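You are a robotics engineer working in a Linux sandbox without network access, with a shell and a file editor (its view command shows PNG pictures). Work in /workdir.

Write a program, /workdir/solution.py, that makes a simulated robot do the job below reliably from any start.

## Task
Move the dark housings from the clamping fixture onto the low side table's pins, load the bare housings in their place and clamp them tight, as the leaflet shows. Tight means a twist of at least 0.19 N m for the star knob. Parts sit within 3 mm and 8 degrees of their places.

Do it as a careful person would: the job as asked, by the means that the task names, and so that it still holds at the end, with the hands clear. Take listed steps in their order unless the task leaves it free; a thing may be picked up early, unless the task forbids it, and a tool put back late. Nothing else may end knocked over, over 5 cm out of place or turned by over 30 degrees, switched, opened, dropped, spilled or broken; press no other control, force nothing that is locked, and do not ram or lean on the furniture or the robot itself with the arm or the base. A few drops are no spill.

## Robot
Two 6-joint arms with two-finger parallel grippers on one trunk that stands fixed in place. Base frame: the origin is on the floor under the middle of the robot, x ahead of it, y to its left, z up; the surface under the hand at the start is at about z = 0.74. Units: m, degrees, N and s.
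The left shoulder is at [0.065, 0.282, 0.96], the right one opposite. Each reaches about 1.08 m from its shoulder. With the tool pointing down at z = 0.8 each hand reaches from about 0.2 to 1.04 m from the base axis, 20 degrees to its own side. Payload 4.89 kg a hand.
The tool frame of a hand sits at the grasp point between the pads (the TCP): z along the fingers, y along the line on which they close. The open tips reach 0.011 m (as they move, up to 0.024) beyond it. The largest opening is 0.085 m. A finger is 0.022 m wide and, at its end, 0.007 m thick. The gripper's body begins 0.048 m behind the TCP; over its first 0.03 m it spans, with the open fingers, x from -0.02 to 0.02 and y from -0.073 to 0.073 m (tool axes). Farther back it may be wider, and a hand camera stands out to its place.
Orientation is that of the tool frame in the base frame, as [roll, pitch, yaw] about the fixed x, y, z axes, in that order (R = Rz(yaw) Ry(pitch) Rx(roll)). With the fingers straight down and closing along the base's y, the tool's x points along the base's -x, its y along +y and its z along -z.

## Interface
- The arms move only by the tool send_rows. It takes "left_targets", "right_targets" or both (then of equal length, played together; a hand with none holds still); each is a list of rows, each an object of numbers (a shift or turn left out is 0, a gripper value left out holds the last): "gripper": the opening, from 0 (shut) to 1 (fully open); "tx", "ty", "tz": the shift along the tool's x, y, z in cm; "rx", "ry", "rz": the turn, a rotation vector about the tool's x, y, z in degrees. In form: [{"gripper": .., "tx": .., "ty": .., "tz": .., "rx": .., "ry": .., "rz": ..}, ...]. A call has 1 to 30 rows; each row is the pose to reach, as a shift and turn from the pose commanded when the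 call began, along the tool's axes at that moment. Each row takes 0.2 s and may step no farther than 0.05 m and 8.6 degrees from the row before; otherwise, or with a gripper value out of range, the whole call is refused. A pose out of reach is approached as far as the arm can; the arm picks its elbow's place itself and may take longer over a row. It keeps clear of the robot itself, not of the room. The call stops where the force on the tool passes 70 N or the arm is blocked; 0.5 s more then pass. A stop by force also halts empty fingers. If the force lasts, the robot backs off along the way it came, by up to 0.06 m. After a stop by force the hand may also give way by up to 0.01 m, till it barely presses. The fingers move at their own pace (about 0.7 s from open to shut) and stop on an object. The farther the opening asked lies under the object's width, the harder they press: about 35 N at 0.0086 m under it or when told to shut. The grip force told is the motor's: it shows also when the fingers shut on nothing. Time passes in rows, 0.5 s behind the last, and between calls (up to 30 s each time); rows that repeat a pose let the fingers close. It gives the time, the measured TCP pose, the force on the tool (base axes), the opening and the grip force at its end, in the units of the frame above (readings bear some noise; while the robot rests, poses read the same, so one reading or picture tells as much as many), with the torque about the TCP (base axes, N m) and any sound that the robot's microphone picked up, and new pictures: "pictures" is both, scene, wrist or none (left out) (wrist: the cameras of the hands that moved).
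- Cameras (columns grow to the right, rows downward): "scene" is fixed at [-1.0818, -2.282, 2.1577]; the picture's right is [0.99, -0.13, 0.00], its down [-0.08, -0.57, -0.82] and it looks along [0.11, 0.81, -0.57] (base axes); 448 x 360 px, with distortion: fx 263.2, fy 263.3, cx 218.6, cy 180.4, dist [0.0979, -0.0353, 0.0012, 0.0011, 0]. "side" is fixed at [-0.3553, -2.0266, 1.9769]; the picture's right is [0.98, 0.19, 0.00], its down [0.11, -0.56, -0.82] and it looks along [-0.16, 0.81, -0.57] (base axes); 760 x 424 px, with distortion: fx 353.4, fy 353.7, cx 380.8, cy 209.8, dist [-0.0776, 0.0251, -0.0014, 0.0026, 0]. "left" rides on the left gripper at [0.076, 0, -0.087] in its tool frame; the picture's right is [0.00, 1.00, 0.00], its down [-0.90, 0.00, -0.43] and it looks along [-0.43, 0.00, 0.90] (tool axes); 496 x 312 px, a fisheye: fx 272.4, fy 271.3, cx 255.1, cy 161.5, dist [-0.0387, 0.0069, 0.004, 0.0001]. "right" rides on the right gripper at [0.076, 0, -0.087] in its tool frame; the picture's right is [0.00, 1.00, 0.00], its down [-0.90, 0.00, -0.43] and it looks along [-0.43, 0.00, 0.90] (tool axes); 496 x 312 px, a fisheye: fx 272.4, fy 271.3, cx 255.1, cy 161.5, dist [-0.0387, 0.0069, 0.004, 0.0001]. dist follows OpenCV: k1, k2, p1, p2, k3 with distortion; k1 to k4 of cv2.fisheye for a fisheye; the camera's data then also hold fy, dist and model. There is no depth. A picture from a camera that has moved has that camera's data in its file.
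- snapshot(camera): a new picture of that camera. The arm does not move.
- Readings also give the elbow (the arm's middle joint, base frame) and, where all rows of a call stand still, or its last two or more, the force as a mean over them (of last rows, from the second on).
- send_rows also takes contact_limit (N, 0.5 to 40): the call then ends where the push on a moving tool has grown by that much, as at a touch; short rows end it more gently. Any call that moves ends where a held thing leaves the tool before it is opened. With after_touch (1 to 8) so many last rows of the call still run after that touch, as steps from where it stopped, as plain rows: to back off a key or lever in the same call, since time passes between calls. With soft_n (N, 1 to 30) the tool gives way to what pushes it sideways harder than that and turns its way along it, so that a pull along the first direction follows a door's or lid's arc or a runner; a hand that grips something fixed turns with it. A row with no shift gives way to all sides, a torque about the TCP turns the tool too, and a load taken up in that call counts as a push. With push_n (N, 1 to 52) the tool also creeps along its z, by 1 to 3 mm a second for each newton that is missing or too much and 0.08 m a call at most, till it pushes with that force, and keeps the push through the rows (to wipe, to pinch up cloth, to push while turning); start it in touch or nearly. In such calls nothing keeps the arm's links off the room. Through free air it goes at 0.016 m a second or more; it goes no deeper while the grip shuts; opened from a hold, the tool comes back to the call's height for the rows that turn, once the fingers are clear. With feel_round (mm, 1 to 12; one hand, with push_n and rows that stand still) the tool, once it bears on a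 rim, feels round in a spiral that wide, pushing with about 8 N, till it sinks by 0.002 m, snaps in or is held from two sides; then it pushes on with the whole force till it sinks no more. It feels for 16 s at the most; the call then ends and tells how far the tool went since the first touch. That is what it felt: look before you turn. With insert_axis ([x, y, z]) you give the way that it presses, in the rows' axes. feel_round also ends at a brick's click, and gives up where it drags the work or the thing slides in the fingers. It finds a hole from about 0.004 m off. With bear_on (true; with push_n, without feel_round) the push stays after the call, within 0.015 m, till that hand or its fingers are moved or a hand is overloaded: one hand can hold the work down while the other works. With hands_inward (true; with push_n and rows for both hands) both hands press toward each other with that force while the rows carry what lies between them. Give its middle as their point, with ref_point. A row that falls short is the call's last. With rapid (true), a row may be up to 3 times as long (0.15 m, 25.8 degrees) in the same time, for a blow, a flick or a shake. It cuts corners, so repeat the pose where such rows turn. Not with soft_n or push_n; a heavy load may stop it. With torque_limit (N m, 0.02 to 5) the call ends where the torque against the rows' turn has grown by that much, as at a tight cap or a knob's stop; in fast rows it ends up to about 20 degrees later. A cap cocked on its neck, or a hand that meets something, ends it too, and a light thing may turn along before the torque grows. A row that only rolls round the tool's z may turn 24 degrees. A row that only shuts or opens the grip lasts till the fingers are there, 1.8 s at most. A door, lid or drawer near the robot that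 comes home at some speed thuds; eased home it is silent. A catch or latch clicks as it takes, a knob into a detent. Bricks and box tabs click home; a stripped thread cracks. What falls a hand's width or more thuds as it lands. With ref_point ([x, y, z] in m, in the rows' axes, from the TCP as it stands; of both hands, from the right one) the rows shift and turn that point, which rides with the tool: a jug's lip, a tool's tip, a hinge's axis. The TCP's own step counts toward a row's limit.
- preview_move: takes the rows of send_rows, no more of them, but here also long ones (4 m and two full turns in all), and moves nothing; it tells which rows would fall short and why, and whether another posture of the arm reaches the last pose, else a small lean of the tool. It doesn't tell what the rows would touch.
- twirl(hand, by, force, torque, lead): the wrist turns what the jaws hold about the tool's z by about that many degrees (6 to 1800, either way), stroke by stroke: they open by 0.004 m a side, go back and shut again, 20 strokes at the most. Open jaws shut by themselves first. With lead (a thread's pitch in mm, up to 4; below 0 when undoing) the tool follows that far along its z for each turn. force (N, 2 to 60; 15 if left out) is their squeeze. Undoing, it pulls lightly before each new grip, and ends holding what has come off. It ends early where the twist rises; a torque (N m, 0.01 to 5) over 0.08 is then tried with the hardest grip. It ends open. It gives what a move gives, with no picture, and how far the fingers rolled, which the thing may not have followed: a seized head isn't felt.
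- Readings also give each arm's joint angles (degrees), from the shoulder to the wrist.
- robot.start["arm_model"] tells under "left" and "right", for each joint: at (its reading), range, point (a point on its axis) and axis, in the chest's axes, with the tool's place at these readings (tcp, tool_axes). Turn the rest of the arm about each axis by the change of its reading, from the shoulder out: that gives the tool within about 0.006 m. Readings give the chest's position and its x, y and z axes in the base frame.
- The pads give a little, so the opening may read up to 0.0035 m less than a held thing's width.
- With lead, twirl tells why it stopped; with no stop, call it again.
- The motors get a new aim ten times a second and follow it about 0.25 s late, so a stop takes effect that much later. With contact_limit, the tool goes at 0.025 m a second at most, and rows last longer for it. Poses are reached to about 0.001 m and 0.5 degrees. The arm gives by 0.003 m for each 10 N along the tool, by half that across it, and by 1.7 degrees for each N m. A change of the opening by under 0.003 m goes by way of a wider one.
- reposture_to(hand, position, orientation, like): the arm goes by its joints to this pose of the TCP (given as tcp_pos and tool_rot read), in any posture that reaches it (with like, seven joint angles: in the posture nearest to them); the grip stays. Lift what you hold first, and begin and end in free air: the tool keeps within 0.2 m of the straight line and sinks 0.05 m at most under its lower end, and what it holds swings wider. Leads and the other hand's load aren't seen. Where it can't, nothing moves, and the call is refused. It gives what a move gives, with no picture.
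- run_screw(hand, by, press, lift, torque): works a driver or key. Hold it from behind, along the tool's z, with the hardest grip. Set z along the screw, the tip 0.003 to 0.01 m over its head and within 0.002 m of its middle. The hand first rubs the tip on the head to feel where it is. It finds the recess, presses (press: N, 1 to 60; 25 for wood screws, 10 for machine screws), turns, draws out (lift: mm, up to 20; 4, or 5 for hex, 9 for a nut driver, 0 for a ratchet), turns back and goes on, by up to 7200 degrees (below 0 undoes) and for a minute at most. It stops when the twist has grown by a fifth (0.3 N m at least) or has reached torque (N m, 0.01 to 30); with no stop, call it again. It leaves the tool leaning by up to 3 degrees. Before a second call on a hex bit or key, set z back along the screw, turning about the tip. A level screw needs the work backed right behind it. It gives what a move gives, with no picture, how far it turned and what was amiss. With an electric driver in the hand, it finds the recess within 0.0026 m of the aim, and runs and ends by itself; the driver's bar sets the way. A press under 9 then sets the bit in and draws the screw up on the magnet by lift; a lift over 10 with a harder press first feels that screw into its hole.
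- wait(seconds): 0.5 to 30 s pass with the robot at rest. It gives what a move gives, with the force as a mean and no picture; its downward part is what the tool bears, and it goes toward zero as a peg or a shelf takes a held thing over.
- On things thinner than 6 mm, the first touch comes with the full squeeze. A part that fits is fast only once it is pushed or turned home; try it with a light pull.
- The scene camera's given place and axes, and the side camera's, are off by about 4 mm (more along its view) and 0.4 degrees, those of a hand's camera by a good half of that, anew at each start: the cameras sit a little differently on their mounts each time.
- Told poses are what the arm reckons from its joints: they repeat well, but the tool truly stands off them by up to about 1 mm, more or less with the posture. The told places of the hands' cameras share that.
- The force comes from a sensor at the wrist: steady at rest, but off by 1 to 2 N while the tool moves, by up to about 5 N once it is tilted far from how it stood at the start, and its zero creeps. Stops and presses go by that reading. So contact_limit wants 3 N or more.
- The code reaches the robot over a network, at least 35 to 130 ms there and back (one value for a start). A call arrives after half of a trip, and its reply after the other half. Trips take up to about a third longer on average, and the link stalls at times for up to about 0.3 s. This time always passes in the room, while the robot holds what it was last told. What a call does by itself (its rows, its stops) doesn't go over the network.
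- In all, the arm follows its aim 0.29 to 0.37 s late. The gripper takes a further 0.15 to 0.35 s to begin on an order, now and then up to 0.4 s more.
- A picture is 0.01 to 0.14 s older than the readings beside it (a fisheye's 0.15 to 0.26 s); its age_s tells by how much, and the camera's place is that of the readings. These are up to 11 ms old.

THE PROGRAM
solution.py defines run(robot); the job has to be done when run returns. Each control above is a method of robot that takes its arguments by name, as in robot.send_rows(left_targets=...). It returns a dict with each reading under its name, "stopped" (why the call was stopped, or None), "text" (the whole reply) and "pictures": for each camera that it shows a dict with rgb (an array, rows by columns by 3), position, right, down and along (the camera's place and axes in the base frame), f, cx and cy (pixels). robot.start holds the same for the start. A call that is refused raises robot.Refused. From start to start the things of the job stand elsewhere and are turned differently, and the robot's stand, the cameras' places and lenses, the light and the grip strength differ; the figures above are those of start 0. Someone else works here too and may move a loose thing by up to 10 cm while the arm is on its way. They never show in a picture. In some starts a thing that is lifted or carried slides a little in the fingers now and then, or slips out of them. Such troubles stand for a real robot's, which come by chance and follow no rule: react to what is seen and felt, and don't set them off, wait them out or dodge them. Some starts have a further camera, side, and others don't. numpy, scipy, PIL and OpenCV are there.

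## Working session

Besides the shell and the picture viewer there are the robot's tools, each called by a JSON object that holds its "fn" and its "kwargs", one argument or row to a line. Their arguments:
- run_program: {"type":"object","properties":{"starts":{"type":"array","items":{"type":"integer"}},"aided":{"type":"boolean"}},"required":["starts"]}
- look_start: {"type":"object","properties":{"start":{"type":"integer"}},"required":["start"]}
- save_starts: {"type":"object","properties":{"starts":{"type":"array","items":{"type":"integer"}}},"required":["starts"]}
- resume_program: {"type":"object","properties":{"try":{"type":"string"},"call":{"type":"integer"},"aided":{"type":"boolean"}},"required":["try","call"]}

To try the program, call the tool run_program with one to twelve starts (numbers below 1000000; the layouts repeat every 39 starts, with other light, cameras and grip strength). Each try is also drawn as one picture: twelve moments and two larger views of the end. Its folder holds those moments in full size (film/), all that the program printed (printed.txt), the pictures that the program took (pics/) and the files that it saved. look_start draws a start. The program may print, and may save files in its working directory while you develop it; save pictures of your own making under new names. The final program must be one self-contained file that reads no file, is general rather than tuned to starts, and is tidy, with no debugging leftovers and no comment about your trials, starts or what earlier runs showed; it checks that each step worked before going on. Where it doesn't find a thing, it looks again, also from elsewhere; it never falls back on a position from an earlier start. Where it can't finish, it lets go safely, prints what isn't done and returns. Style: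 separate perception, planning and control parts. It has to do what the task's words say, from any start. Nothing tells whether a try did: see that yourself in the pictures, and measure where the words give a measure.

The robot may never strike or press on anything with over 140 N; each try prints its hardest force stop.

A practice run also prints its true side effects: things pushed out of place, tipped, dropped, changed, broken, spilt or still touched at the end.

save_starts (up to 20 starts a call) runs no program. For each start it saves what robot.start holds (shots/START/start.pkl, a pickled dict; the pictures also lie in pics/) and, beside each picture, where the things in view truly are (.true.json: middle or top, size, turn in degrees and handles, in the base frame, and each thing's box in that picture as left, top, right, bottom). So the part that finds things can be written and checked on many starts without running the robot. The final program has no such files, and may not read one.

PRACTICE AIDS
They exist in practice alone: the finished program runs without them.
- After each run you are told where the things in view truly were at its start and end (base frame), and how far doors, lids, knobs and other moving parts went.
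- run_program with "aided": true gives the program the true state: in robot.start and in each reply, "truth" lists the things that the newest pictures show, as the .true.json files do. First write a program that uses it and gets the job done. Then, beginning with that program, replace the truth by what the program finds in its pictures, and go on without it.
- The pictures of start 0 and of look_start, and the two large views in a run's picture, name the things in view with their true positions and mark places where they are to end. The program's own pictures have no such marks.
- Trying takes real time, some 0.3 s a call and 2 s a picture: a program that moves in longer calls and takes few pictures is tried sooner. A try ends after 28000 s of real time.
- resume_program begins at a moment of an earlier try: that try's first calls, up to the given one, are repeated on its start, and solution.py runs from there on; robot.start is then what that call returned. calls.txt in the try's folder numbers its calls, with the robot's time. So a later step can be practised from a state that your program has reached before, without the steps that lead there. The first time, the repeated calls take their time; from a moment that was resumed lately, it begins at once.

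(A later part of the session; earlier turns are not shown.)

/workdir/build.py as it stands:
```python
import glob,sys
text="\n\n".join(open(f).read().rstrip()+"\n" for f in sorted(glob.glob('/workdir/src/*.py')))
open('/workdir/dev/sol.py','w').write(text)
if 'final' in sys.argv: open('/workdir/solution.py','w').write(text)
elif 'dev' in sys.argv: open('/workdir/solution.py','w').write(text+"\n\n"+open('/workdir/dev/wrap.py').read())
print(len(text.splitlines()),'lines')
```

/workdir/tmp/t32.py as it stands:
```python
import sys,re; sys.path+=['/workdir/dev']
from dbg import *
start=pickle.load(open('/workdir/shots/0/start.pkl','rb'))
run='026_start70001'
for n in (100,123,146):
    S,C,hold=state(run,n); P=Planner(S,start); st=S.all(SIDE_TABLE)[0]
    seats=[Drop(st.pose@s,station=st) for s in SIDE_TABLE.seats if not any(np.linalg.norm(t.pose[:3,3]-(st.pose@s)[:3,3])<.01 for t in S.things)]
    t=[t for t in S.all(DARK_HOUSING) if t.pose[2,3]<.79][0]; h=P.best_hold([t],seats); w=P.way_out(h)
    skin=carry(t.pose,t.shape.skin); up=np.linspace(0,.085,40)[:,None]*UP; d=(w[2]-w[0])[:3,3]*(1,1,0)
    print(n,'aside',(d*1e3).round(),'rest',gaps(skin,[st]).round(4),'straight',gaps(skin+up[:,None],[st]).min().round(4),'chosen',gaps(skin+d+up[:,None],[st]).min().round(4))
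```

```bash
cd /workdir; cat src/00_head.py src/30_views.py src/32_fitting.py
```

```text
"""Change the housings on a clamping fixture.

The dark housings go onto the side table's pins, the bare ones onto the fixture's pins, then
the spider goes onto the post and the star knob is screwed tight. The parts of this file:

    geometry     poses and outlines
    shapes       what the things and the gripper look like
    perception   finds the things in the pictures of the hands' cameras
    planning     chooses grasps, free spots and paths that touch nothing
    control      moves the arms and checks every step
    job          the order of the work
"""
import itertools
from contextlib import contextmanager, suppress
from dataclasses import dataclass, replace
from functools import cache, cached_property
from operator import itemgetter

import cv2
import numpy as np
from scipy.linalg import block_diag
from scipy.sparse.csgraph import dijkstra
from scipy.spatial import ConvexHull, distance_matrix
from scipy.spatial.transform import Rotation

MM = 0.001
TABLE_Z = 0.74
HANDS = ("right", "left")
TWIST = 0.38        # N m; twice what counts as tight
# ---------------------------------------------------------------------------------------------
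# Perception: pictures
# ---------------------------------------------------------------------------------------------

# Log ratios red/green and blue/green of each colour, relative to those of the table top.
TINTS = {GREEN: (0.0, 0.0), LIGHT: (0.17, 0.15), YELLOW: (0.27, -0.22), BLUE: (-0.02, 0.33),
         TAN: (0.40, -0.07), CREAM: (0.21, 0.05)}
DARK_BELOW = -0.25      # log brightness, relative to the table top, under which grey is dark
GREENNESS = np.array([-0.6, 1.0, -0.4])     # weights of the log channels
FACINGS = np.radians(np.arange(0, 180, 22.5))


def tool_pose(reading, hand):
    rotation = Rotation.from_euler("xyz", reading[f"{hand}_tool_rot"], degrees=True)
    return frame(reading[f"{hand}_tcp_pos"], rotation.as_matrix())


class Camera:
    """A hand's camera, with what the pictures have told about its mount and its colours."""

    def __init__(self):
        self.mount = np.zeros(6)
        self.table_colour = np.log([128.0, 128.0, 128.0])

    def colours_of(self, rgb):
        """The colour class of each pixel, judged against the table top: the greenest large area seen so far."""
        logs = np.log(rgb + 8.0)
        greenness = np.where(logs[..., 1] > 4.1, logs @ GREENNESS, -1.0)
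        table = greenness > max(np.percentile(greenness, 94), self.table_colour @ GREENNESS) - 0.06
        if table.mean() > 0.03:
            self.table_colour = np.median(logs[table], axis=0)
        logs -= self.table_colour
        red, blue = logs[..., 0] - logs[..., 1], logs[..., 2] - logs[..., 1]
        misfit = [(red - tint[0]) ** 2 + (blue - tint[1]) ** 2 for tint in TINTS.values()]
        colours = np.array(list(TINTS), np.uint8)[np.argmin(misfit, axis=0)]
        brightness = logs.mean(axis=-1)
        colours[np.isin(colours, (LIGHT, CREAM)) & (brightness < DARK_BELOW)] = DARK
        colours[brightness < -0.8] = DARK
        return colours


class View:
    """One fisheye picture of a hand's camera."""

    def __init__(self, camera, reading, hand):
        picture = reading["pictures"][hand]
        axes = np.transpose([picture["right"], picture["down"], picture["along"]])
        self.camera = camera
        self.told = frame(picture["position"], Rotation.from_matrix(axes).as_matrix())
        self.focal = np.array([picture["f"], picture["fy"]])
        self.centre = np.array([picture["cx"], picture["cy"]])
        self.lens = np.r_[picture["dist"][::-1], 1.0]
        self.tool = tool_pose(reading, hand)
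        smooth = cv2.GaussianBlur(np.array(picture["rgb"], np.float32), (0, 0), 0.7)
        self.slopes = [cv2.Sobel(smooth, -1, *order, scale=0.125) for order in ((1, 0), (0, 1))]
        self.colours = camera.colours_of(smooth)
        self._mask_gripper(reading[f"{hand}_gripper_width"])

    @property
    def pose(self):
        return self.told @ motion(self.camera.mount)

    def project(self, points):
        """Pixel coordinates of points in the base frame."""
        pose = self.pose
        local = (points - pose[:3, 3]) @ pose[:3, :3]
        radius = np.hypot(local[..., 0], local[..., 1]) + 1e-9
        angle = np.minimum(np.arctan2(radius, local[..., 2]), 1.5)
        scale = angle * np.polyval(self.lens, angle ** 2) / radius
        return local[..., :2] * scale[..., None] * self.focal + self.centre

    def colours_at(self, pixels):
        """Colour classes at pixel coordinates; MASKED outside the picture and on the gripper."""
        return self.colours[self.cells(pixels)]

    def cells(self, pixels):
        """The rows and the columns nearest to pixel coordinates."""
        index = np.clip(np.rint(pixels), 0, np.array(self.colours.shape[::-1]) - 1).astype(int)
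        return index[..., 1], index[..., 0]

    @cached_property
    def nearness(self):
        """For each of some directions, how near each pixel lies to an edge that faces that way (0 to 1)."""
        channel = np.argmax(np.hypot(*self.slopes), axis=-1)[..., None]
        du, dv = (np.take_along_axis(slope, channel, axis=-1)[..., 0] for slope in self.slopes)
        edges = cv2.Canny(np.int16(du * 16), np.int16(dv * 16), 32, 64, L2gradient=True) > 0
        alike = np.abs(np.cos(np.arctan2(dv, du) - FACINGS[:, None, None])) > 0.92
        distances = [cv2.distanceTransform(np.uint8(~(edges & way & (self.colours != MASKED))), cv2.DIST_L2, 3)
                     for way in alike]
        return np.exp(-np.square(np.minimum(distances, 20.0) / 2.7))

    def _mask_gripper(self, opening):
        height, width = self.colours.shape
        pixels = np.stack(np.meshgrid(np.arange(1.5, width, 4), np.arange(1.5, height, 4)), axis=-1)
        offsets = (pixels - self.centre) / self.focal
        bent = np.linalg.norm(offsets, axis=-1, keepdims=True)
        angle = bent / np.polyval(self.lens, bent ** 2)
        rays = np.concatenate([unit(offsets) * np.sin(angle), np.cos(angle)], axis=-1)
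        in_tool = inverse(self.tool) @ self.pose
        hidden = finger_shape(opening).hides(carry(in_tool, rays.reshape(-1, 3)), in_tool[:3, 3], 1.5 * MM)
        mask = cv2.resize(hidden.reshape(rays.shape[:2]).astype(np.uint8), (width, height))
        self.colours[mask > 0] = MASKED
        self.colours[:3] = self.colours[-3:] = self.colours[:, :3] = self.colours[:, -3:] = MASKED
# ---------------------------------------------------------------------------------------------
# Perception: fitting shapes to pictures
# ---------------------------------------------------------------------------------------------

def likeness_table():
    """How well a seen colour (column) bears out an expected one (row)."""
    table = np.eye(NOT_DARK + 1, MASKED + 1, dtype=np.float32)
    table[NOT_DARK] = 1.0 - table[DARK]
    table[:, MASKED] = 0.4
    table[DARK, LIGHT] = 0.2
    table[LIGHT, [CREAM, DARK]] = 0.8, 0.3
    table[YELLOW, [CREAM, TAN]] = 0.4
    table[CREAM, [LIGHT, DARK]] = 0.3
    return table


def play(millimetres, degrees, axes=np.eye(3)):
    """How far a pose may be off along and about three axes, as a matrix that scales unit steps."""
    return block_diag(axes * np.multiply(millimetres, MM), axes * np.radians(degrees))


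LIKENESS = likeness_table()
MOUNT_PLAY = play((2.5, 2.5, 2.5), (0.35, 0.35, 0.35))


def in_sight(points, view, scene):
    """Which points show in a view, hidden neither by the gripper nor by a thing of the scene."""
    shows = view.colours_at(view.project(points)) != MASKED
    eye = view.pose[:3, 3]
    rays = unit(points - eye)
    for thing in scene:
        toward = thing.middle - eye
        close = np.flatnonzero(shows & (toward @ toward - (rays @ toward) ** 2 < thing.shape.radius ** 2))
        if len(close):
            local = carry(inverse(thing.pose), np.vstack([eye, points[close]]))
            shows[close] = ~thing.shape.hides(local[1:], local[0])
    return shows


def patch_weights(thing, view, scene):
    """How much each colour patch of a thing counts in a view."""
    patches = thing.shape.patches
    points = carry(thing.pose, patches[:, :3])
    facing = np.sum(patches[:, 3:6] @ thing.pose[:3, :3].T * unit(view.pose[:3, 3] - points), axis=1)
    return patches[:, 7] * np.maximum(facing, 0.0) * in_sight(points, view, {thing, *scene})


def exposure(thing, views, scene):
    """How much of a thing some views show; a clear view of it counts about a third."""
    return sum(patch_weights(thing, view, scene).sum() for view in views) / thing.shape.patches[:, 7].sum()


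def best_views(thing, views, scene, count=6):
    """The views that show most of a thing."""
    worth = [exposure(thing, [view], scene) / np.linalg.norm(view.pose[:3, 3] - thing.middle) for view in views]
    return [views[i] for i in np.argsort(worth)[::-1][:count] if worth[i] > 0.1 * max(worth)]


def colour_fit(thing, poses, views, scene):
    """For each of some poses near a thing's own, how well the views' colours agree (0 to 1)."""
    patches = thing.shape.patches
    total, weight = np.zeros(len(poses)), 1e-6
    for view in views:
        weights = patch_weights(thing, view, scene)
        used = weights > 0
        seen = view.colours_at(view.project(carry(poses, patches[used, :3])))
        total += LIKENESS[patches[used, 6].astype(int), seen] @ weights[used]
        weight += weights.sum()
    return total / weight


def search_colours(thing, views, scene, spread, rounds=6, tries=240, kept=20):
    """The pose near a thing's own at which its colours fit best, by sampling ever closer around good poses."""
    random = np.random.default_rng(0)
    moved, mean, cover = Thing(thing.shape, thing.pose), np.zeros(6), np.eye(6)
    for _ in range(rounds):
        steps = random.multivariate_normal(mean, cover, tries)
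        fits = colour_fit(moved, nudged(thing.pose, steps @ spread.T, thing.pivot), views, scene)
        best = steps[np.argsort(fits - 0.001 * np.sum(steps ** 2, axis=1))[-kept:]]
        mean, cover = best.mean(axis=0), 0.9 * (best - mean).T @ (best - mean) / kept + 0.1 * cover
        moved.pose = nudged(thing.pose, spread @ mean, thing.pivot)
    return moved.pose


def visible_contours(thing, view, scene):
    """Points and directions, in the base frame, of the thing's contours that show in a view."""
    contours = thing.shape.contours
    eye = carry(inverse(thing.pose), view.pose[None, :3, 3])
    contours = contours[np.linalg.norm(eye - contours[:, :3], axis=1) < contours[:, 13]]
    sight = unit(eye - contours[:, :3])
    one, other = np.sum(contours[:, 6:9] * sight, axis=1), np.sum(contours[:, 9:12] * sight, axis=1)
    contours = contours[np.where(contours[:, 12] > 0, np.maximum(one, other) > 0.1, one * other < 0)]
    contours = np.c_[carry(thing.pose, contours[:, :3]), contours[:, 3:6] @ thing.pose[:3, :3].T]
    return contours[in_sight(contours[:, :3], view, {thing, *scene})]


def search_edges(thing, views, scene, spread, seed=0, tries=2000, kept=30):
    """A pose, among many around a thing's own, at which its contours run nearest to like edges."""
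    random = np.random.default_rng(seed)
    outlines = []
    for view in views:
        contours = visible_contours(thing, view, scene)
        du, dv = (view.project(contours[:, :3] + MM * contours[:, 3:]) - view.project(contours[:, :3])).T
        facing = np.argmax(np.abs(np.sin(np.arctan2(dv, du) - FACINGS[:, None])), axis=0)
        outlines.append((view, facing, carry(inverse(thing.pose), contours[:, :3])))
    best = np.zeros((1, 6))
    for scatter in (1.0, 0.3, 0.12):
        steps = np.vstack([best, random.choice(best, tries) + random.normal(0.0, scatter, (tries, 6))])
        poses = nudged(thing.pose, steps @ spread.T, thing.middle)
        fits = sum(view.nearness[(facing, *view.cells(view.project(carry(poses, points))))].sum(axis=1)
                   for view, facing, points in outlines)
        best = steps[np.argsort(fits)[-kept:]]
    return nudged(thing.pose, spread @ best[-1], thing.middle)


def edge_offsets(contours, view, reach):
    """Look across each contour for the picture's edge.

    Returns the edge's offset in pixels, how clear it is (0 to 1), and how many pixels the
    contour moves toward it for each metre that its point moves along the base axes.
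    """
    points, directions = contours[:, :3], contours[:, 3:]
    pixels = view.project(points)
    change = (view.project(points[:, None] + 1e-4 * np.eye(3)) - pixels[:, None]) / 1e-4
    tangent = unit(np.einsum("nk,nkc->nc", directions, change))
    normal = tangent[:, ::-1] * (1, -1)
    offsets = np.arange(-reach - 0.5, reach + 0.6, 0.5)
    line = (pixels[:, None] + normal[:, None] * offsets[:, None]).astype(np.float32)
    du, dv = (cv2.remap(slope, line, None, cv2.INTER_LINEAR) for slope in view.slopes)
    across, lengthwise = (np.linalg.norm(du * way[:, :1, None] + dv * way[:, 1:, None], axis=-1)
                          for way in (normal, tangent))
    before, here, after = across[:, :-2], across[:, 1:-1], across[:, 2:]
    strength = np.maximum(here - lengthwise[:, 1:-1] - 1.5, 0.0)
    peak = (here >= before) & (here > after) & (view.colours_at(line[:, 1:-1]) != MASKED)
    clear = strength / (strength + 6.0) * peak
    best = np.arange(len(points)), np.argmax(clear * np.exp(-(offsets[1:-1] / reach) ** 2), axis=1)
    vertex = 0.25 * (before - after)[best] / np.minimum((before - 2 * here + after)[best], -1e-6)
    return offsets[1:-1][best[1]] + np.clip(vertex, -0.25, 0.25), clear[best], np.einsum("nkc,nc->nk", change, normal)


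def fit_edges(plays, views, scene, reaches=(4, 3, 2, 2), cameras=()):
    """Move things until their contours lie on the pictures' edges.

    `plays` maps each thing to how far its pose may be off. The mounts of the given cameras
    are adjusted along with the things.
    """
    slot = {unknown: slice(6 * i, 6 * i + 6) for i, unknown in enumerate([*plays, *cameras])}
    spread = block_diag(*plays.values(), *[MOUNT_PLAY] * len(cameras))
    stiffness = np.linalg.inv(spread @ spread.T)
    moved = np.concatenate([np.zeros(6 * len(plays)), *[camera.mount for camera in cameras]])
    for reach in reaches:
        matrix, pull = stiffness.copy(), -stiffness @ moved
        for view, thing in itertools.product(views, plays):
            contours = visible_contours(thing, view, scene)
            if not len(contours):
                continue
            offset, clear, way = edge_offsets(contours, view, reach)
            rows = np.zeros((len(contours), len(moved)))
            rows[:, slot[thing]] = np.c_[way, np.cross(contours[:, :3] - thing.middle, way)]
            if view.camera in slot:
                axes, eye = view.pose[:3, :3], view.pose[:3, 3]
                rows[:, slot[view.camera]] = -np.c_[way @ axes, np.cross(contours[:, :3] - eye, way) @ axes]
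            weights = clear / (1.0 + (3.0 * offset / reach) ** 2)
            matrix += rows.T * weights @ rows
            pull += rows.T @ (weights * offset)
        step = np.linalg.solve(matrix, pull)
        moved += step
        for thing in plays:
            thing.pose = nudged(thing.pose, step[slot[thing]], thing.middle)
        for camera in cameras:
            camera.mount = moved[slot[camera]].copy()


def edge_fit(thing, views, scene):
    """The share of a thing's visible contours that lie on a clear edge."""
    found, count = 0.0, 5
    for view in views:
        contours = visible_contours(thing, view, scene)
        if len(contours):
            offset, clear, _ = edge_offsets(contours, view, 2)
            found += np.sum(np.minimum(2.0 * clear, 1.0) * np.exp(-(offset / 1.1) ** 2))
            count += len(contours)
    return found / count


def likeness(thing, views, scene):
    """How well the colours and the edges in some views bear a thing out, from 0 to 1."""
    return colour_fit(thing, thing.pose[None], views, scene)[0] ** 2 * edge_fit(thing, views, scene)


def refit(thing, views, scene, spread):
    """Fit a thing that may be well off its pose to the edges of close views; returns how well it fits."""
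    others = [other for other in scene if other is not thing]
    poses = [thing.pose] + [search_edges(thing, views[-1:], others, spread, seed) for seed in range(3)]
    rivals = [Thing(thing.shape, pose) for pose in poses]
    for rival in rivals:
        fit_edges({rival: 0.7 * spread}, views, others)
    fits = [edge_fit(rival, views, others) - 0.02 * (rival is not rivals[0]) for rival in rivals]
    thing.pose = rivals[np.argmax(fits)].pose
    return max(fits)
```

```bash
cd /workdir; cat src/34_scene.py; cat dev/dbg.py; cat tmp/t52.py tmp/t53.py tmp/t9.py
```

```text
# ---------------------------------------------------------------------------------------------
# Perception: finding the things
# ---------------------------------------------------------------------------------------------

class Overhead:
    """Maps, level by level, of the colours that a set of views sees over the table."""

    CELL, LEVEL, BORDER = 5 * MM, 6 * MM, 56

    def __init__(self, views):
        self.views = views
        self.places = np.stack(np.meshgrid(np.arange(0.15, 1.2, self.CELL), np.arange(-0.9, 0.55, self.CELL),
                                           indexing="ij"), axis=-1)
        self.seen, self.maps = {}, {}

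    def likeness(self, colour, level):
        """How much each place of a level looks like a colour, with a border all round."""
        if level not in self.seen:
            points = np.dstack([self.places, np.full(self.places.shape[:2], TABLE_Z + level * self.LEVEL)])
            self.seen[level] = np.array([view.colours_at(view.project(points)) for view in self.views])
        if (colour, level) not in self.maps:
            seen = self.seen[level]
            shown = seen != MASKED
            likeness = ((LIKENESS[colour][seen] * shown).sum(axis=0) + 0.15) / (shown.sum(axis=0) + 0.5)
            likeness = likeness.astype(np.float32)
            if colour == YELLOW:
                likeness = cv2.dilate(likeness, np.ones((2, 2)))
            self.maps[colour, level] = np.pad(likeness, self.BORDER, constant_values=0.3)
        return self.maps[colour, level]

    def table_outline(self):
        """The corners of the green table top."""
        green = self.likeness(GREEN, 0)[self.BORDER:-self.BORDER, self.BORDER:-self.BORDER] > 0.6
        places = self.places[cv2.erode(green.astype(np.uint8), np.ones((5, 5))) > 0]
        return places[ConvexHull(places).vertices]

    def guesses(self, shape, rests):
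        """Things of a shape, in any of its resting ways, where the colours suggest them; the likeliest first."""
        rows, columns = self.places.shape[:2]
        best, which = np.zeros((rows, columns), np.float32), np.zeros((rows, columns), int)
        for index, rest in enumerate(rests):
            points = carry(rest, shape.patches[:, :3] - 2 * MM * shape.patches[:, 3:6]) - (0.0, 0.0, TABLE_Z)
            weights = shape.patches[:, 7] * np.clip(0.4 + shape.patches[:, 3:6] @ rest[2, :3], 0.0, 1.0)
            cells = np.rint(points / (self.CELL, self.CELL, self.LEVEL)).astype(int) + (self.BORDER, self.BORDER, 0)
            score = np.zeros_like(best)
            for (i, j, level), colour, weight in zip(cells, shape.patches[:, 6].astype(int), weights / weights.sum()):
                if weight > 0:
                    cv2.scaleAdd(self.likeness(colour, level)[i:i + rows, j:j + columns], weight, score, score)
            which[score > best] = index
            best = np.maximum(best, score)
        peaks = (best == cv2.dilate(best, np.ones((11, 11)))) & (best > 0.45)
        for i, j in sorted(np.argwhere(peaks), key=lambda cell: -best[tuple(cell)]):
            yield Thing(shape, shift(*self.places[i, j]) @ rests[which[i, j]])


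def standing(shape, yaw_step, heights=(0,)):
    """Upright poses of a shape, with its middle over the origin, at heights (mm) over the table."""
    return [shift(z=TABLE_Z + height * MM) @ turn("z", yaw) @ shift(*-shape.middle[:2])
            for height in heights for yaw in np.arange(0, 360 / shape.symmetry, yaw_step)]


def tipped(shape, lean, heights, ways, rolls):
    """Poses of a shape that leans toward some ways, rolled about its axis, with its middle at heights (mm)."""
    poses = [shift(z=TABLE_Z + height * MM) @ turn("z", way) @ turn("y", lean) @ turn("z", roll) @ shift(*-shape.middle)
             for height, way, roll in itertools.product(heights, ways, rolls)]
    return [pose for pose in poses if lowest(pose, shape.skin) > TABLE_Z - 8 * MM]


def resting_ways(shape, usual):
    """Sets of poses in which a shape may rest: the usual ones, or else the others."""
    halves = np.arange(0, 360, 15).reshape(2, -1)
    if shape in STATIONS:
        return [standing(shape, 5)] if usual else []
    if usual:
        return [standing(shape, 15, (0, 13, 26, 66)) if shape in HOUSINGS else standing(shape, 10)]
    if shape in HOUSINGS:
        return [tipped(shape, 16, [50], range(0, 360, 60), range(0, 360, 20))] + [
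            tipped(shape, 90, (27, 47, 95), ways, [roll]) for roll in (61, -61, 121, -121) for ways in halves]
    raised = [standing(shape, 10, heights) for heights in ((14, 26), (63, 75), (110, 120, 132), (145, 153))]
    if shape is KNOB:
        return raised + [tipped(shape, 90, (18, 36, 82), ways, [0]) for ways in halves]
    return raised + [tipped(shape, lean, range(20, 150, 12), ways[::2], (0, 30, 60))
                     for lean in (20, 42, 64, 84) for ways in halves]


def usual_play(thing):
    """How far the pose of a thing that was just found may be off."""
    if thing.shape in STATIONS:
        return play((8, 8, 0.05), (0.02, 0.02, 3))
    if thing.shape in HOUSINGS:
        return play((4, 4, 4), (9, 9, 10))
    tipped_spider = thing.shape is SPIDER and 10 < lean_of(thing.pose) < 170
    return play((5, 5, 6), (12, 12, 12)) if tipped_spider else play((4, 4, 2), (2, 2, 8))


def raised_to(thing, height):
    """A thing's pose, raised as far as it takes for no part of it to lie under a height."""
    return shift(z=max(height - lowest(thing.pose, thing.shape.skin), 0.0)) @ thing.pose


def ground(thing):
    """Put a thing that all but rests on the table exactly there."""
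    if lean_of(thing.pose) < 4 and abs(thing.pose[2, 3] - TABLE_Z) < 4 * MM:
        level = turn("z", np.degrees(np.arctan2(thing.pose[1, 0], thing.pose[0, 0])))
        thing.pose = shift(*(thing.pivot - carry(level, thing.shape.pivot[None])[0])[:2], TABLE_Z) @ level
    else:
        thing.pose = raised_to(thing, TABLE_Z)


class Scene:
    """The things on the table, as far as the pictures have shown them."""

    FAINT_FIT, FAIR_FIT, GOOD_FIT = 0.11, 0.16, 0.28

    def __init__(self):
        self.things = []
        self.table = None

    def all(self, shape):
        return [thing for thing in self.things if thing.shape is shape]

    def others(self, thing):
        return [other for other in self.things if other is not thing]

    def parts_near(self, places, reach):
        """The parts within reach of any of some places, the nearest first."""
        gap = {thing: np.linalg.norm(places - thing.middle, axis=1).min() for thing in self.things}
        return [thing for thing in sorted(gap, key=gap.get) if thing.shape in PARTS and gap[thing] < reach]

    @contextmanager
    def without(self, things):
        """Pretend for a while that some things aren't there."""
        kept, self.things = self.things, [thing for thing in self.things if thing not in things]
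        yield
        self.things = kept

    def lacks(self, shape):
        return EXPECTED[shape] - len(self.all(shape))

    def missing(self):
        return [shape for shape in EXPECTED if self.lacks(shape)]

    def margin_on_table(self, place):
        """How far a place lies inside the table's edge."""
        return depth_in(self.table, place)

    def fit(self, thing, views):
        """How well views bear a thing out, from 0 to 1."""
        return likeness(thing, best_views(thing, views, self.things), self.things)

    def settle(self, thing, views, spread=None):
        """Fit a thing of roughly known pose to views; returns how well it fits."""
        spread = usual_play(thing) if spread is None else spread
        views, others = best_views(thing, views, self.things), self.others(thing)
        reaches = (9, 6, 4, 3, 2) if thing.shape is LEAFLET else (4, 3, 2, 2)

        def snapped(pose):
            rival = Thing(thing.shape, pose)
            fit_edges({rival: spread}, views, others, reaches)
            rival.pose = raised_to(rival, TABLE_Z - 2.5 * MM)
            return likeness(rival, views, others), rival.pose

        starts = thing.pose, search_colours(thing, views, others, spread)
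        fit, thing.pose = max(map(snapped, starts), key=itemgetter(0))
        if thing.shape in LOOKALIKE:
            reversed_fit, reversed_pose = snapped(thing.pose @ LOOKALIKE[thing.shape])
            if reversed_fit > 1.1 * fit:
                fit, thing.pose = reversed_fit, reversed_pose
        return fit

    def survey(self, views, calibrate=False):
        """Drop the things that the views contradict and look for all that are missing."""
        cameras = list(dict.fromkeys(view.camera for view in views)) if calibrate else []
        for thing in [thing for thing in self.things if self._shows(views, thing) and not self._fixed(thing)]:
            if not self._borne_out(thing, views):
                self.things.remove(thing)
        for least in (self.FAIR_FIT, self.GOOD_FIT):
            known = list(self.things)
            for kinds in (STATIONS, PARTS):
                overhead = Overhead(views)
                if self.table is None:
                    self.table = overhead.table_outline()
                for usual in (True, True, False):       # what is found first rules out false guesses of the rest
                    self._look_for(kinds, usual, overhead, least)
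                free = [thing for thing in self.things if calibrate or thing not in known]
                if free:
                    plays = {thing: usual_play(thing) for thing in free}
                    fit_edges(plays, views, self.things, (5, 4, 3, 2, 2), cameras)
            self.things = [thing for thing in self.things if thing in known or self.fit(thing, views) > self.GOOD_FIT]
            if not self.missing():
                break
        for thing in self.things:
            ground(thing)

    def _fixed(self, thing):
        """Whether a thing isn't to be doubted: a bench's fitting, or a seated part that another may cover."""
        covers = [other for other in self.things if np.linalg.norm((other.middle - thing.middle)[:2]) < 0.1
                  and other.middle[2] > thing.middle[2] + 10 * MM and other.shape in PARTS]
        return thing.shape in (FIXTURE, SIDE_TABLE) or thing.seated and bool(covers or self.missing())

    def _borne_out(self, thing, views):
        """Whether views show a thing at its pose or close by; a seated part gets the benefit of a doubt."""
        before, fit = thing.pose, self.fit(thing, views)
        if fit > self.GOOD_FIT or self.settle(thing, views) > self.GOOD_FIT:
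            return True
        thing.pose = before
        return thing.seated and fit > self.FAINT_FIT

    def _shows(self, views, thing):
        """Whether some views show a thing well from close by."""
        close = [view for view in views if np.linalg.norm(view.pose[:3, 3] - thing.middle) < 0.56]
        return exposure(thing, close, self.things) > 0.23

    def _look_for(self, kinds, usual, overhead, least):
        def possible(guess):
            return self._can_rest(guess) and self._shows(overhead.views, guess)

        guesses = []
        for shape in filter(self.lacks, kinds):
            for rests in resting_ways(shape, usual):
                guesses += itertools.islice(filter(possible, overhead.guesses(shape, rests)), self.lacks(shape) + 2)
        fits = {guess: self.settle(guess, overhead.views) for guess in guesses}
        for guess in sorted(guesses, key=fits.get, reverse=True):
            if fits[guess] > least and self.lacks(guess.shape) and possible(guess):
                self.things.append(guess)

    def _can_rest(self, guess):
        """Whether a guess lies over the table, on it or on one of the things, and inside none of them."""
        skin = carry(guess.pose, guess.shape.skin[::3])
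        core = 0.75 * skin + 0.25 * guess.middle
        return (self.margin_on_table(guess.middle) > (-0.1 if guess.shape in STATIONS else -guess.shape.radius / 3)
                and min([skin[:, 2].min() - TABLE_Z] + [thing.distance(skin).min() for thing in self.things]) < 10 * MM
                and all(np.mean(thing.distance(core) < -2 * MM) < 0.1 for thing in self.things))
import sys,pickle,time; sys.path+=['/workdir/dev','/workdir/tmp']
from sol import *
import sol
from mont import mont
PAL=np.zeros((256,3),np.uint8)
for k,c in {GREEN:(60,130,60),DARK:(20,20,20),LIGHT:(190,190,190),YELLOW:(0,255,255),BLUE:(255,90,0),TAN:(40,120,255),CREAM:(200,235,255),MASKED:(120,0,120)}.items(): PAL[k]=c
def load(path,cams=None):
    L=pickle.load(open(path,'rb')); cams=cams or {h:Camera() for h in HANDS}; V=[]
    for r in L:
        for h in HANDS:
            if h in r.get('pictures',{}):
                v=View(cams[h],r,h); v.r=r; v.hand=h; v.rgb=r['pictures'][h]['rgb']; V.append(v)
    return V,cams,L
def truth(L):
    T={}
    for r in L:
        t=r.get('truth'); t=t['things'] if isinstance(t,dict) else (t or [])
        for x in t: T[(x['name'],round(x['centre'][0],2),round(x['centre'][1],2))]=x
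    out=[]
    for x in T.values():
        if not any(y['name']==x['name'] and np.linalg.norm(np.subtract(y['centre'],x['centre']))<.01 for y in out): out.append(x)
    return out

def draw(v,things,scene=None,zoom=1,crop=None,res=False):
    im=cv2.resize(v.rgb[...,::-1],None,fx=zoom,fy=zoom,interpolation=cv2.INTER_CUBIC)
    for t in things:
        c=visible_contours(t,v,scene if scene is not None else things)
        if not len(c): continue
        uv=(v.project(c[:,:3])+.5)*zoom-.5
        for u in uv: cv2.circle(im,(int(u[0]*16),int(u[1]*16)),12 if zoom>1 else 6,(0,0,255),-1,cv2.LINE_AA,4)
    if crop is not None:
        u=(v.project(crop[0])*zoom).astype(int); r=crop[1]
        im=cv2.copyMakeBorder(im,r,r,r,r,cv2.BORDER_CONSTANT); u=np.clip(u,0,[496*zoom,312*zoom]); im=im[u[1]:u[1]+2*r,u[0]:u[0]+2*r]
    return im
def ps(t):
    m=t.middle; R=t.pose[:3,:3]
    return f"{t.shape.name:13s} ({m[0]:.4f} {m[1]:7.4f} {m[2]:.4f}) yaw {np.degrees(np.arctan2(R[1,0],R[0,0])):6.1f} lean {lean_of(t.pose):4.1f}"

def stream(path):
    out=[]
    with open(path,'rb') as f:
        while True:
            try: out.append(pickle.load(f))
            except EOFError: return out
BY={s.name:s for s in EXPECTED}
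def state(run,call):
    """scene, cameras, hold at the last dump <= call"""
    n,T,m,tab,hold=[s for s in stream(f'/workdir/runs/{run}/states.pks') if s[0]<=call][-1]
    S=Scene(); S.things=[Thing(BY[a],p) for a,p in T]; S.table=tab
    C={h:Camera() for h in HANDS}
    for h in HANDS: C[h].mount=m[h]
    return S,C,hold
def view_of(r,C):
    h=list(r['pictures'])[0]; v=View(C[h],r,h); v.rgb=r['pictures'][h]['rgb']; v.r=r; return v
import sys,pickle,time; sys.path+=['/workdir/dev','/workdir/tmp']
from dbg import *
def last(run):
    n,T,m,tab,hold=stream(f'/workdir/runs/{run}/states.pks')[-1]
    return n
ims=[]
for s,name in ((7001,'spider'),(7002,'spider'),(7003,'spider'),(7004,'spider'),(7006,'spider'),(7007,'spider'),(7005,'bare'),(8002,'bare'),(8003,'bare')):
    run=f'031_start{s}'; L=[r for r in stream(f'/workdir/runs/{run}/log.pks') if r['pictures']][-14:]
    S,C,hold=state(run,9999); V=[view_of(r,C) for r in L]; T=[x for x in truth(L) if name in x['name'] and not (name=='bare' and (abs(x['centre'][2]-.808)<.002 and x['tilt']<3))]
    print(s,[(np.round(x['centre'],3).tolist(),x['tilt']) for x in T],'fixture',S.all(FIXTURE)[0].middle[:2].round(3),[ps(t) for t in S.all(SPIDER)] if name=='spider' else '')
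    if not T: continue
    c=np.array(T[-1]['centre']); ok=[v for v in V if v.colours_at(v.project(c))!=MASKED]
    ok=sorted(ok,key=lambda v:np.linalg.norm(v.project(c)-(255,120))+400*np.linalg.norm(v.pose[:3,3]-c))[:2]
    for v in ok:
        im=draw(v,[],[],2,(c,125)); cv2.putText(im,str(s),(5,18),0,.6,(0,255,255),2); ims.append(im.copy())
mont(ims,'/workdir/tmp/m.png',6)
import sys,pickle,time; sys.path+=['/workdir/dev','/workdir/tmp']
from dbg import *
def plan(P,S,t):
    fx=S.all(FIXTURE)[0]; seats=[Drop(p,station=fx) for p in fx.pose@shift(z=SPIDER_SEAT)@turns_of(SPIDER)] if t.shape is SPIDER else []
    t0=time.time(); h=P.best_hold([t],seats); s=f'{t.shape.name} {t.middle.round(3)} lean {lean_of(t.pose):.0f} ways {len(list(P.ways_out(t)))}'
    if not h: print('  ',s,f'NONE {time.time()-t0:.0f}s',flush=True); return
    with S.without([t]): d=P.best_drop(h,seats if h.grip.steady else []) or P.best_drop(h,P.spots(t))
    print('  ',s,h.hand,f'tilt {180-lean_of(h.grip.pose):.0f} w {h.grip.width:.3f} tool {tool_lean(h.tool):.0f} ->',d and (d.pose[:3,3].round(3),f'lean {lean_of(d.pose):.0f} tool {tool_lean(d.pose@h.grip.pose):.0f}'),f'{time.time()-t0:.0f}s',flush=True)
    return d
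if __name__=='__main__':
  for s in map(int,sys.argv[1:]):
    run=f'031_start{s}'; start=stream(f'/workdir/runs/{run}/log.pks')[0]; S,C,hold=state(run,9999); P=Planner(S,start); print(s)
    if not S.all(SPIDER):
        L=[r for r in stream(f'/workdir/runs/{run}/log.pks') if r['pictures']][-28:]; V=[view_of(r,C) for r in L]
        print('  margin',S.margin_on_table(np.array([.241,-.19])))
        for t in S.things: t.seated=t.shape in HOUSINGS
        for W in (V[:10],V[10:13],V[13:16]):
            S.survey(W); print('  missing',[m.name for m in S.missing()])
    for sp in S.all(SPIDER):
        for _ in range(3):
            d=plan(P,S,sp)
            if not d:
                for o in S.parts_near([sp.middle],.13)[1:]: plan(P,S,o)
            if not d or d.station: break
            sp.pose=d.pose if lean_of(d.pose)>60 else shift(*d.pose[:2,3],TABLE_Z)
import sys; sys.path+=['/workdir/dev','/workdir/tmp']
from top import *
start=pickle.load(open('/workdir/shots/0/start.pkl','rb'))
def seats_for(S,shape):
    st=S.all(SIDE_TABLE if shape is DARK_HOUSING else FIXTURE)[0]
    if shape in HOUSINGS: P=[st.pose@s for s in st.shape.seats]
    elif shape is SPIDER: P=[st.pose@shift(z=.110)@turn('z',a) for a in (0,90,180,270)]
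    else: P=[st.pose@shift(z=.138)@turn('z',a) for a in range(0,360,30)]
    return st,P
def gd(g):
    R=g.pose[:3,:3]; c=R[:,1]; return f"yaw{np.degrees(np.arctan2(-c[0],c[1])):.0f} tilt{180-lean_of(g.pose):.0f} z{g.pose[2,3]*1e3:.0f} sp{g.spare*1e3:.0f}"
def sim(S,name,verbose=False):
    [ground(t) for t in S.things]
    P=Planner(S,start); t0=time.time(); n=0; cur={h:PARKED[h] for h in HANDS}; notes=[]
    for shape in PARTS:
        st,seats=seats_for(S,shape); todo=S.all(shape)
        for it in range(14):
            if not todo: break
            t=time.time(); D=[Drop(p,0,st) for p in seats]
            k=P.best_hold(todo,D)
            if k is None: notes.append(f'STUCK {shape.name} {[ps(x) for x in todo]}'); break
            d=P.best_drop(k,D+P.spots(k.thing)); w=P.way_out(k); k.cost=k.grip.cost+P.cramp(k,k.tool,k.grip.spare)+d.cost
            tool=k.thing.pose@k.grip.pose; h=k.hand
            for o in HANDS:
                if o!=h and cur[o] is not PARKED[o]:
                    if P.route(o,cur[o],PARKED[o],gripper_points(.07)) is None: notes.append('NOROUTE park')
                    cur[o]=PARKED[o]
            r1=P.route(h,cur[h],tool@APPROACH[-1],k.grip.points(k.grip.spare))
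            before=ps(k.thing); S.things.remove(k.thing)
            load=k.points
            r2=P.route(h,w[-1],shift(z=.05)@d.pose@k.grip.pose,load)
            S.things.append(k.thing); k.thing.pose=d.pose; cur[h]=d.pose@k.grip.pose@APPROACH[-1]
            msg=f"{before} {h} {gd(k.grip)} lean{tool_lean(tool):.0f}->{tool_lean(d.pose@k.grip.pose):.0f} cost {k.cost:.1f} {'seat' if d.station else 'RELAY '+ps(k.thing)[13:]} aside {np.linalg.norm(w[2,:2,3]-w[0,:2,3])*1e3:.0f} {'NOROUTE1' if r1 is None else ''}{'NOROUTE2' if r2 is None else ''} {time.time()-t:.1f}s"
            if verbose or k.cost>4 or 'NOR' in msg: notes.append(msg)
            if d.station:
                todo.remove(k.thing); seats=[p for p in seats if p is not d.pose]
            n+=1
    print(name,n,'moves',f'{time.time()-t0:.0f}s'); [print('   ',x) for x in notes]
if __name__=='__main__':
    for s in [a for a in sys.argv[1:] if a[0]!='-']: sim(scene_of(s),s,'-v' in sys.argv)
```

```bash
cd /workdir; sed -i 's/w=P.way_out(k);/w=P.way_out(k,P.ways_out(k.thing));/' tmp/t9.py; grep -n "way_out" tmp/t32.py; python3 build.py; ls tmp/scene*.pkl | tr '\n' ' '; cat tmp/top.py | head -20; awk 'length>120{print FILENAME": "FNR}' src/*.py
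```

```text
8:    t=[t for t in S.all(DARK_HOUSING) if t.pose[2,3]<.79][0]; h=P.best_hold([t],seats); w=P.way_out(h)
1972 lines
tmp/scene1015.pkl tmp/scene1016.pkl tmp/scene1017.pkl tmp/scene1021.pkl tmp/scene1022.pkl tmp/scene1029.pkl tmp/scene1030.pkl tmp/scene1033.pkl tmp/scene1035.pkl tmp/scene1037.pkl tmp/scene1044.pkl tmp/scene1048.pkl tmp/scene22.pkl tmp/scene24.pkl tmp/scene4.pkl tmp/scene5.pkl import sys; sys.path+=['/workdir/dev']
from dbg import *
BY={s.name:s for s in EXPECTED}
def scene_of(s):
    T,m,tab=pickle.load(open(f'/workdir/tmp/scene{s}.pkl','rb'))
    S=Scene(); S.things=[Thing(BY[n],p) for n,p in T]; S.table=tab; return S
def top(S,label='',extra=()):
    im=np.full((400,600,3),255,np.uint8)
    f=lambda p:np.c_[(0.6-p[:,1])*400,(1.25-p[:,0])*400].astype(np.int32)
    cv2.fillPoly(im,[f(S.table)],(170,220,170))
    col={'dark housing':(0,0,0),'bare housing':(150,150,150),'spider':(40,120,255),'star knob':(0,0,200),'fixture':(200,120,200),'side table':(255,90,0),'leaflet':(100,200,200)}
    for t in S.things:
        for u in f(carry(t.pose,t.shape.skin)): cv2.circle(im,tuple(map(int,u)),1,col[t.shape.name],-1)
        if t.shape in HOUSINGS:
            u=f(carry(t.pose,np.array([[.023,0,.077]])))[0]; cv2.circle(im,tuple(map(int,u)),3,(0,255,255),-1)
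    for P,c in extra:
        for u in f(P): cv2.circle(im,tuple(map(int,u)),0,c,-1)
    cv2.putText(im,label,(5,20),0,.7,(0,0,255),2)
    return im
if __name__=='__main__':
```

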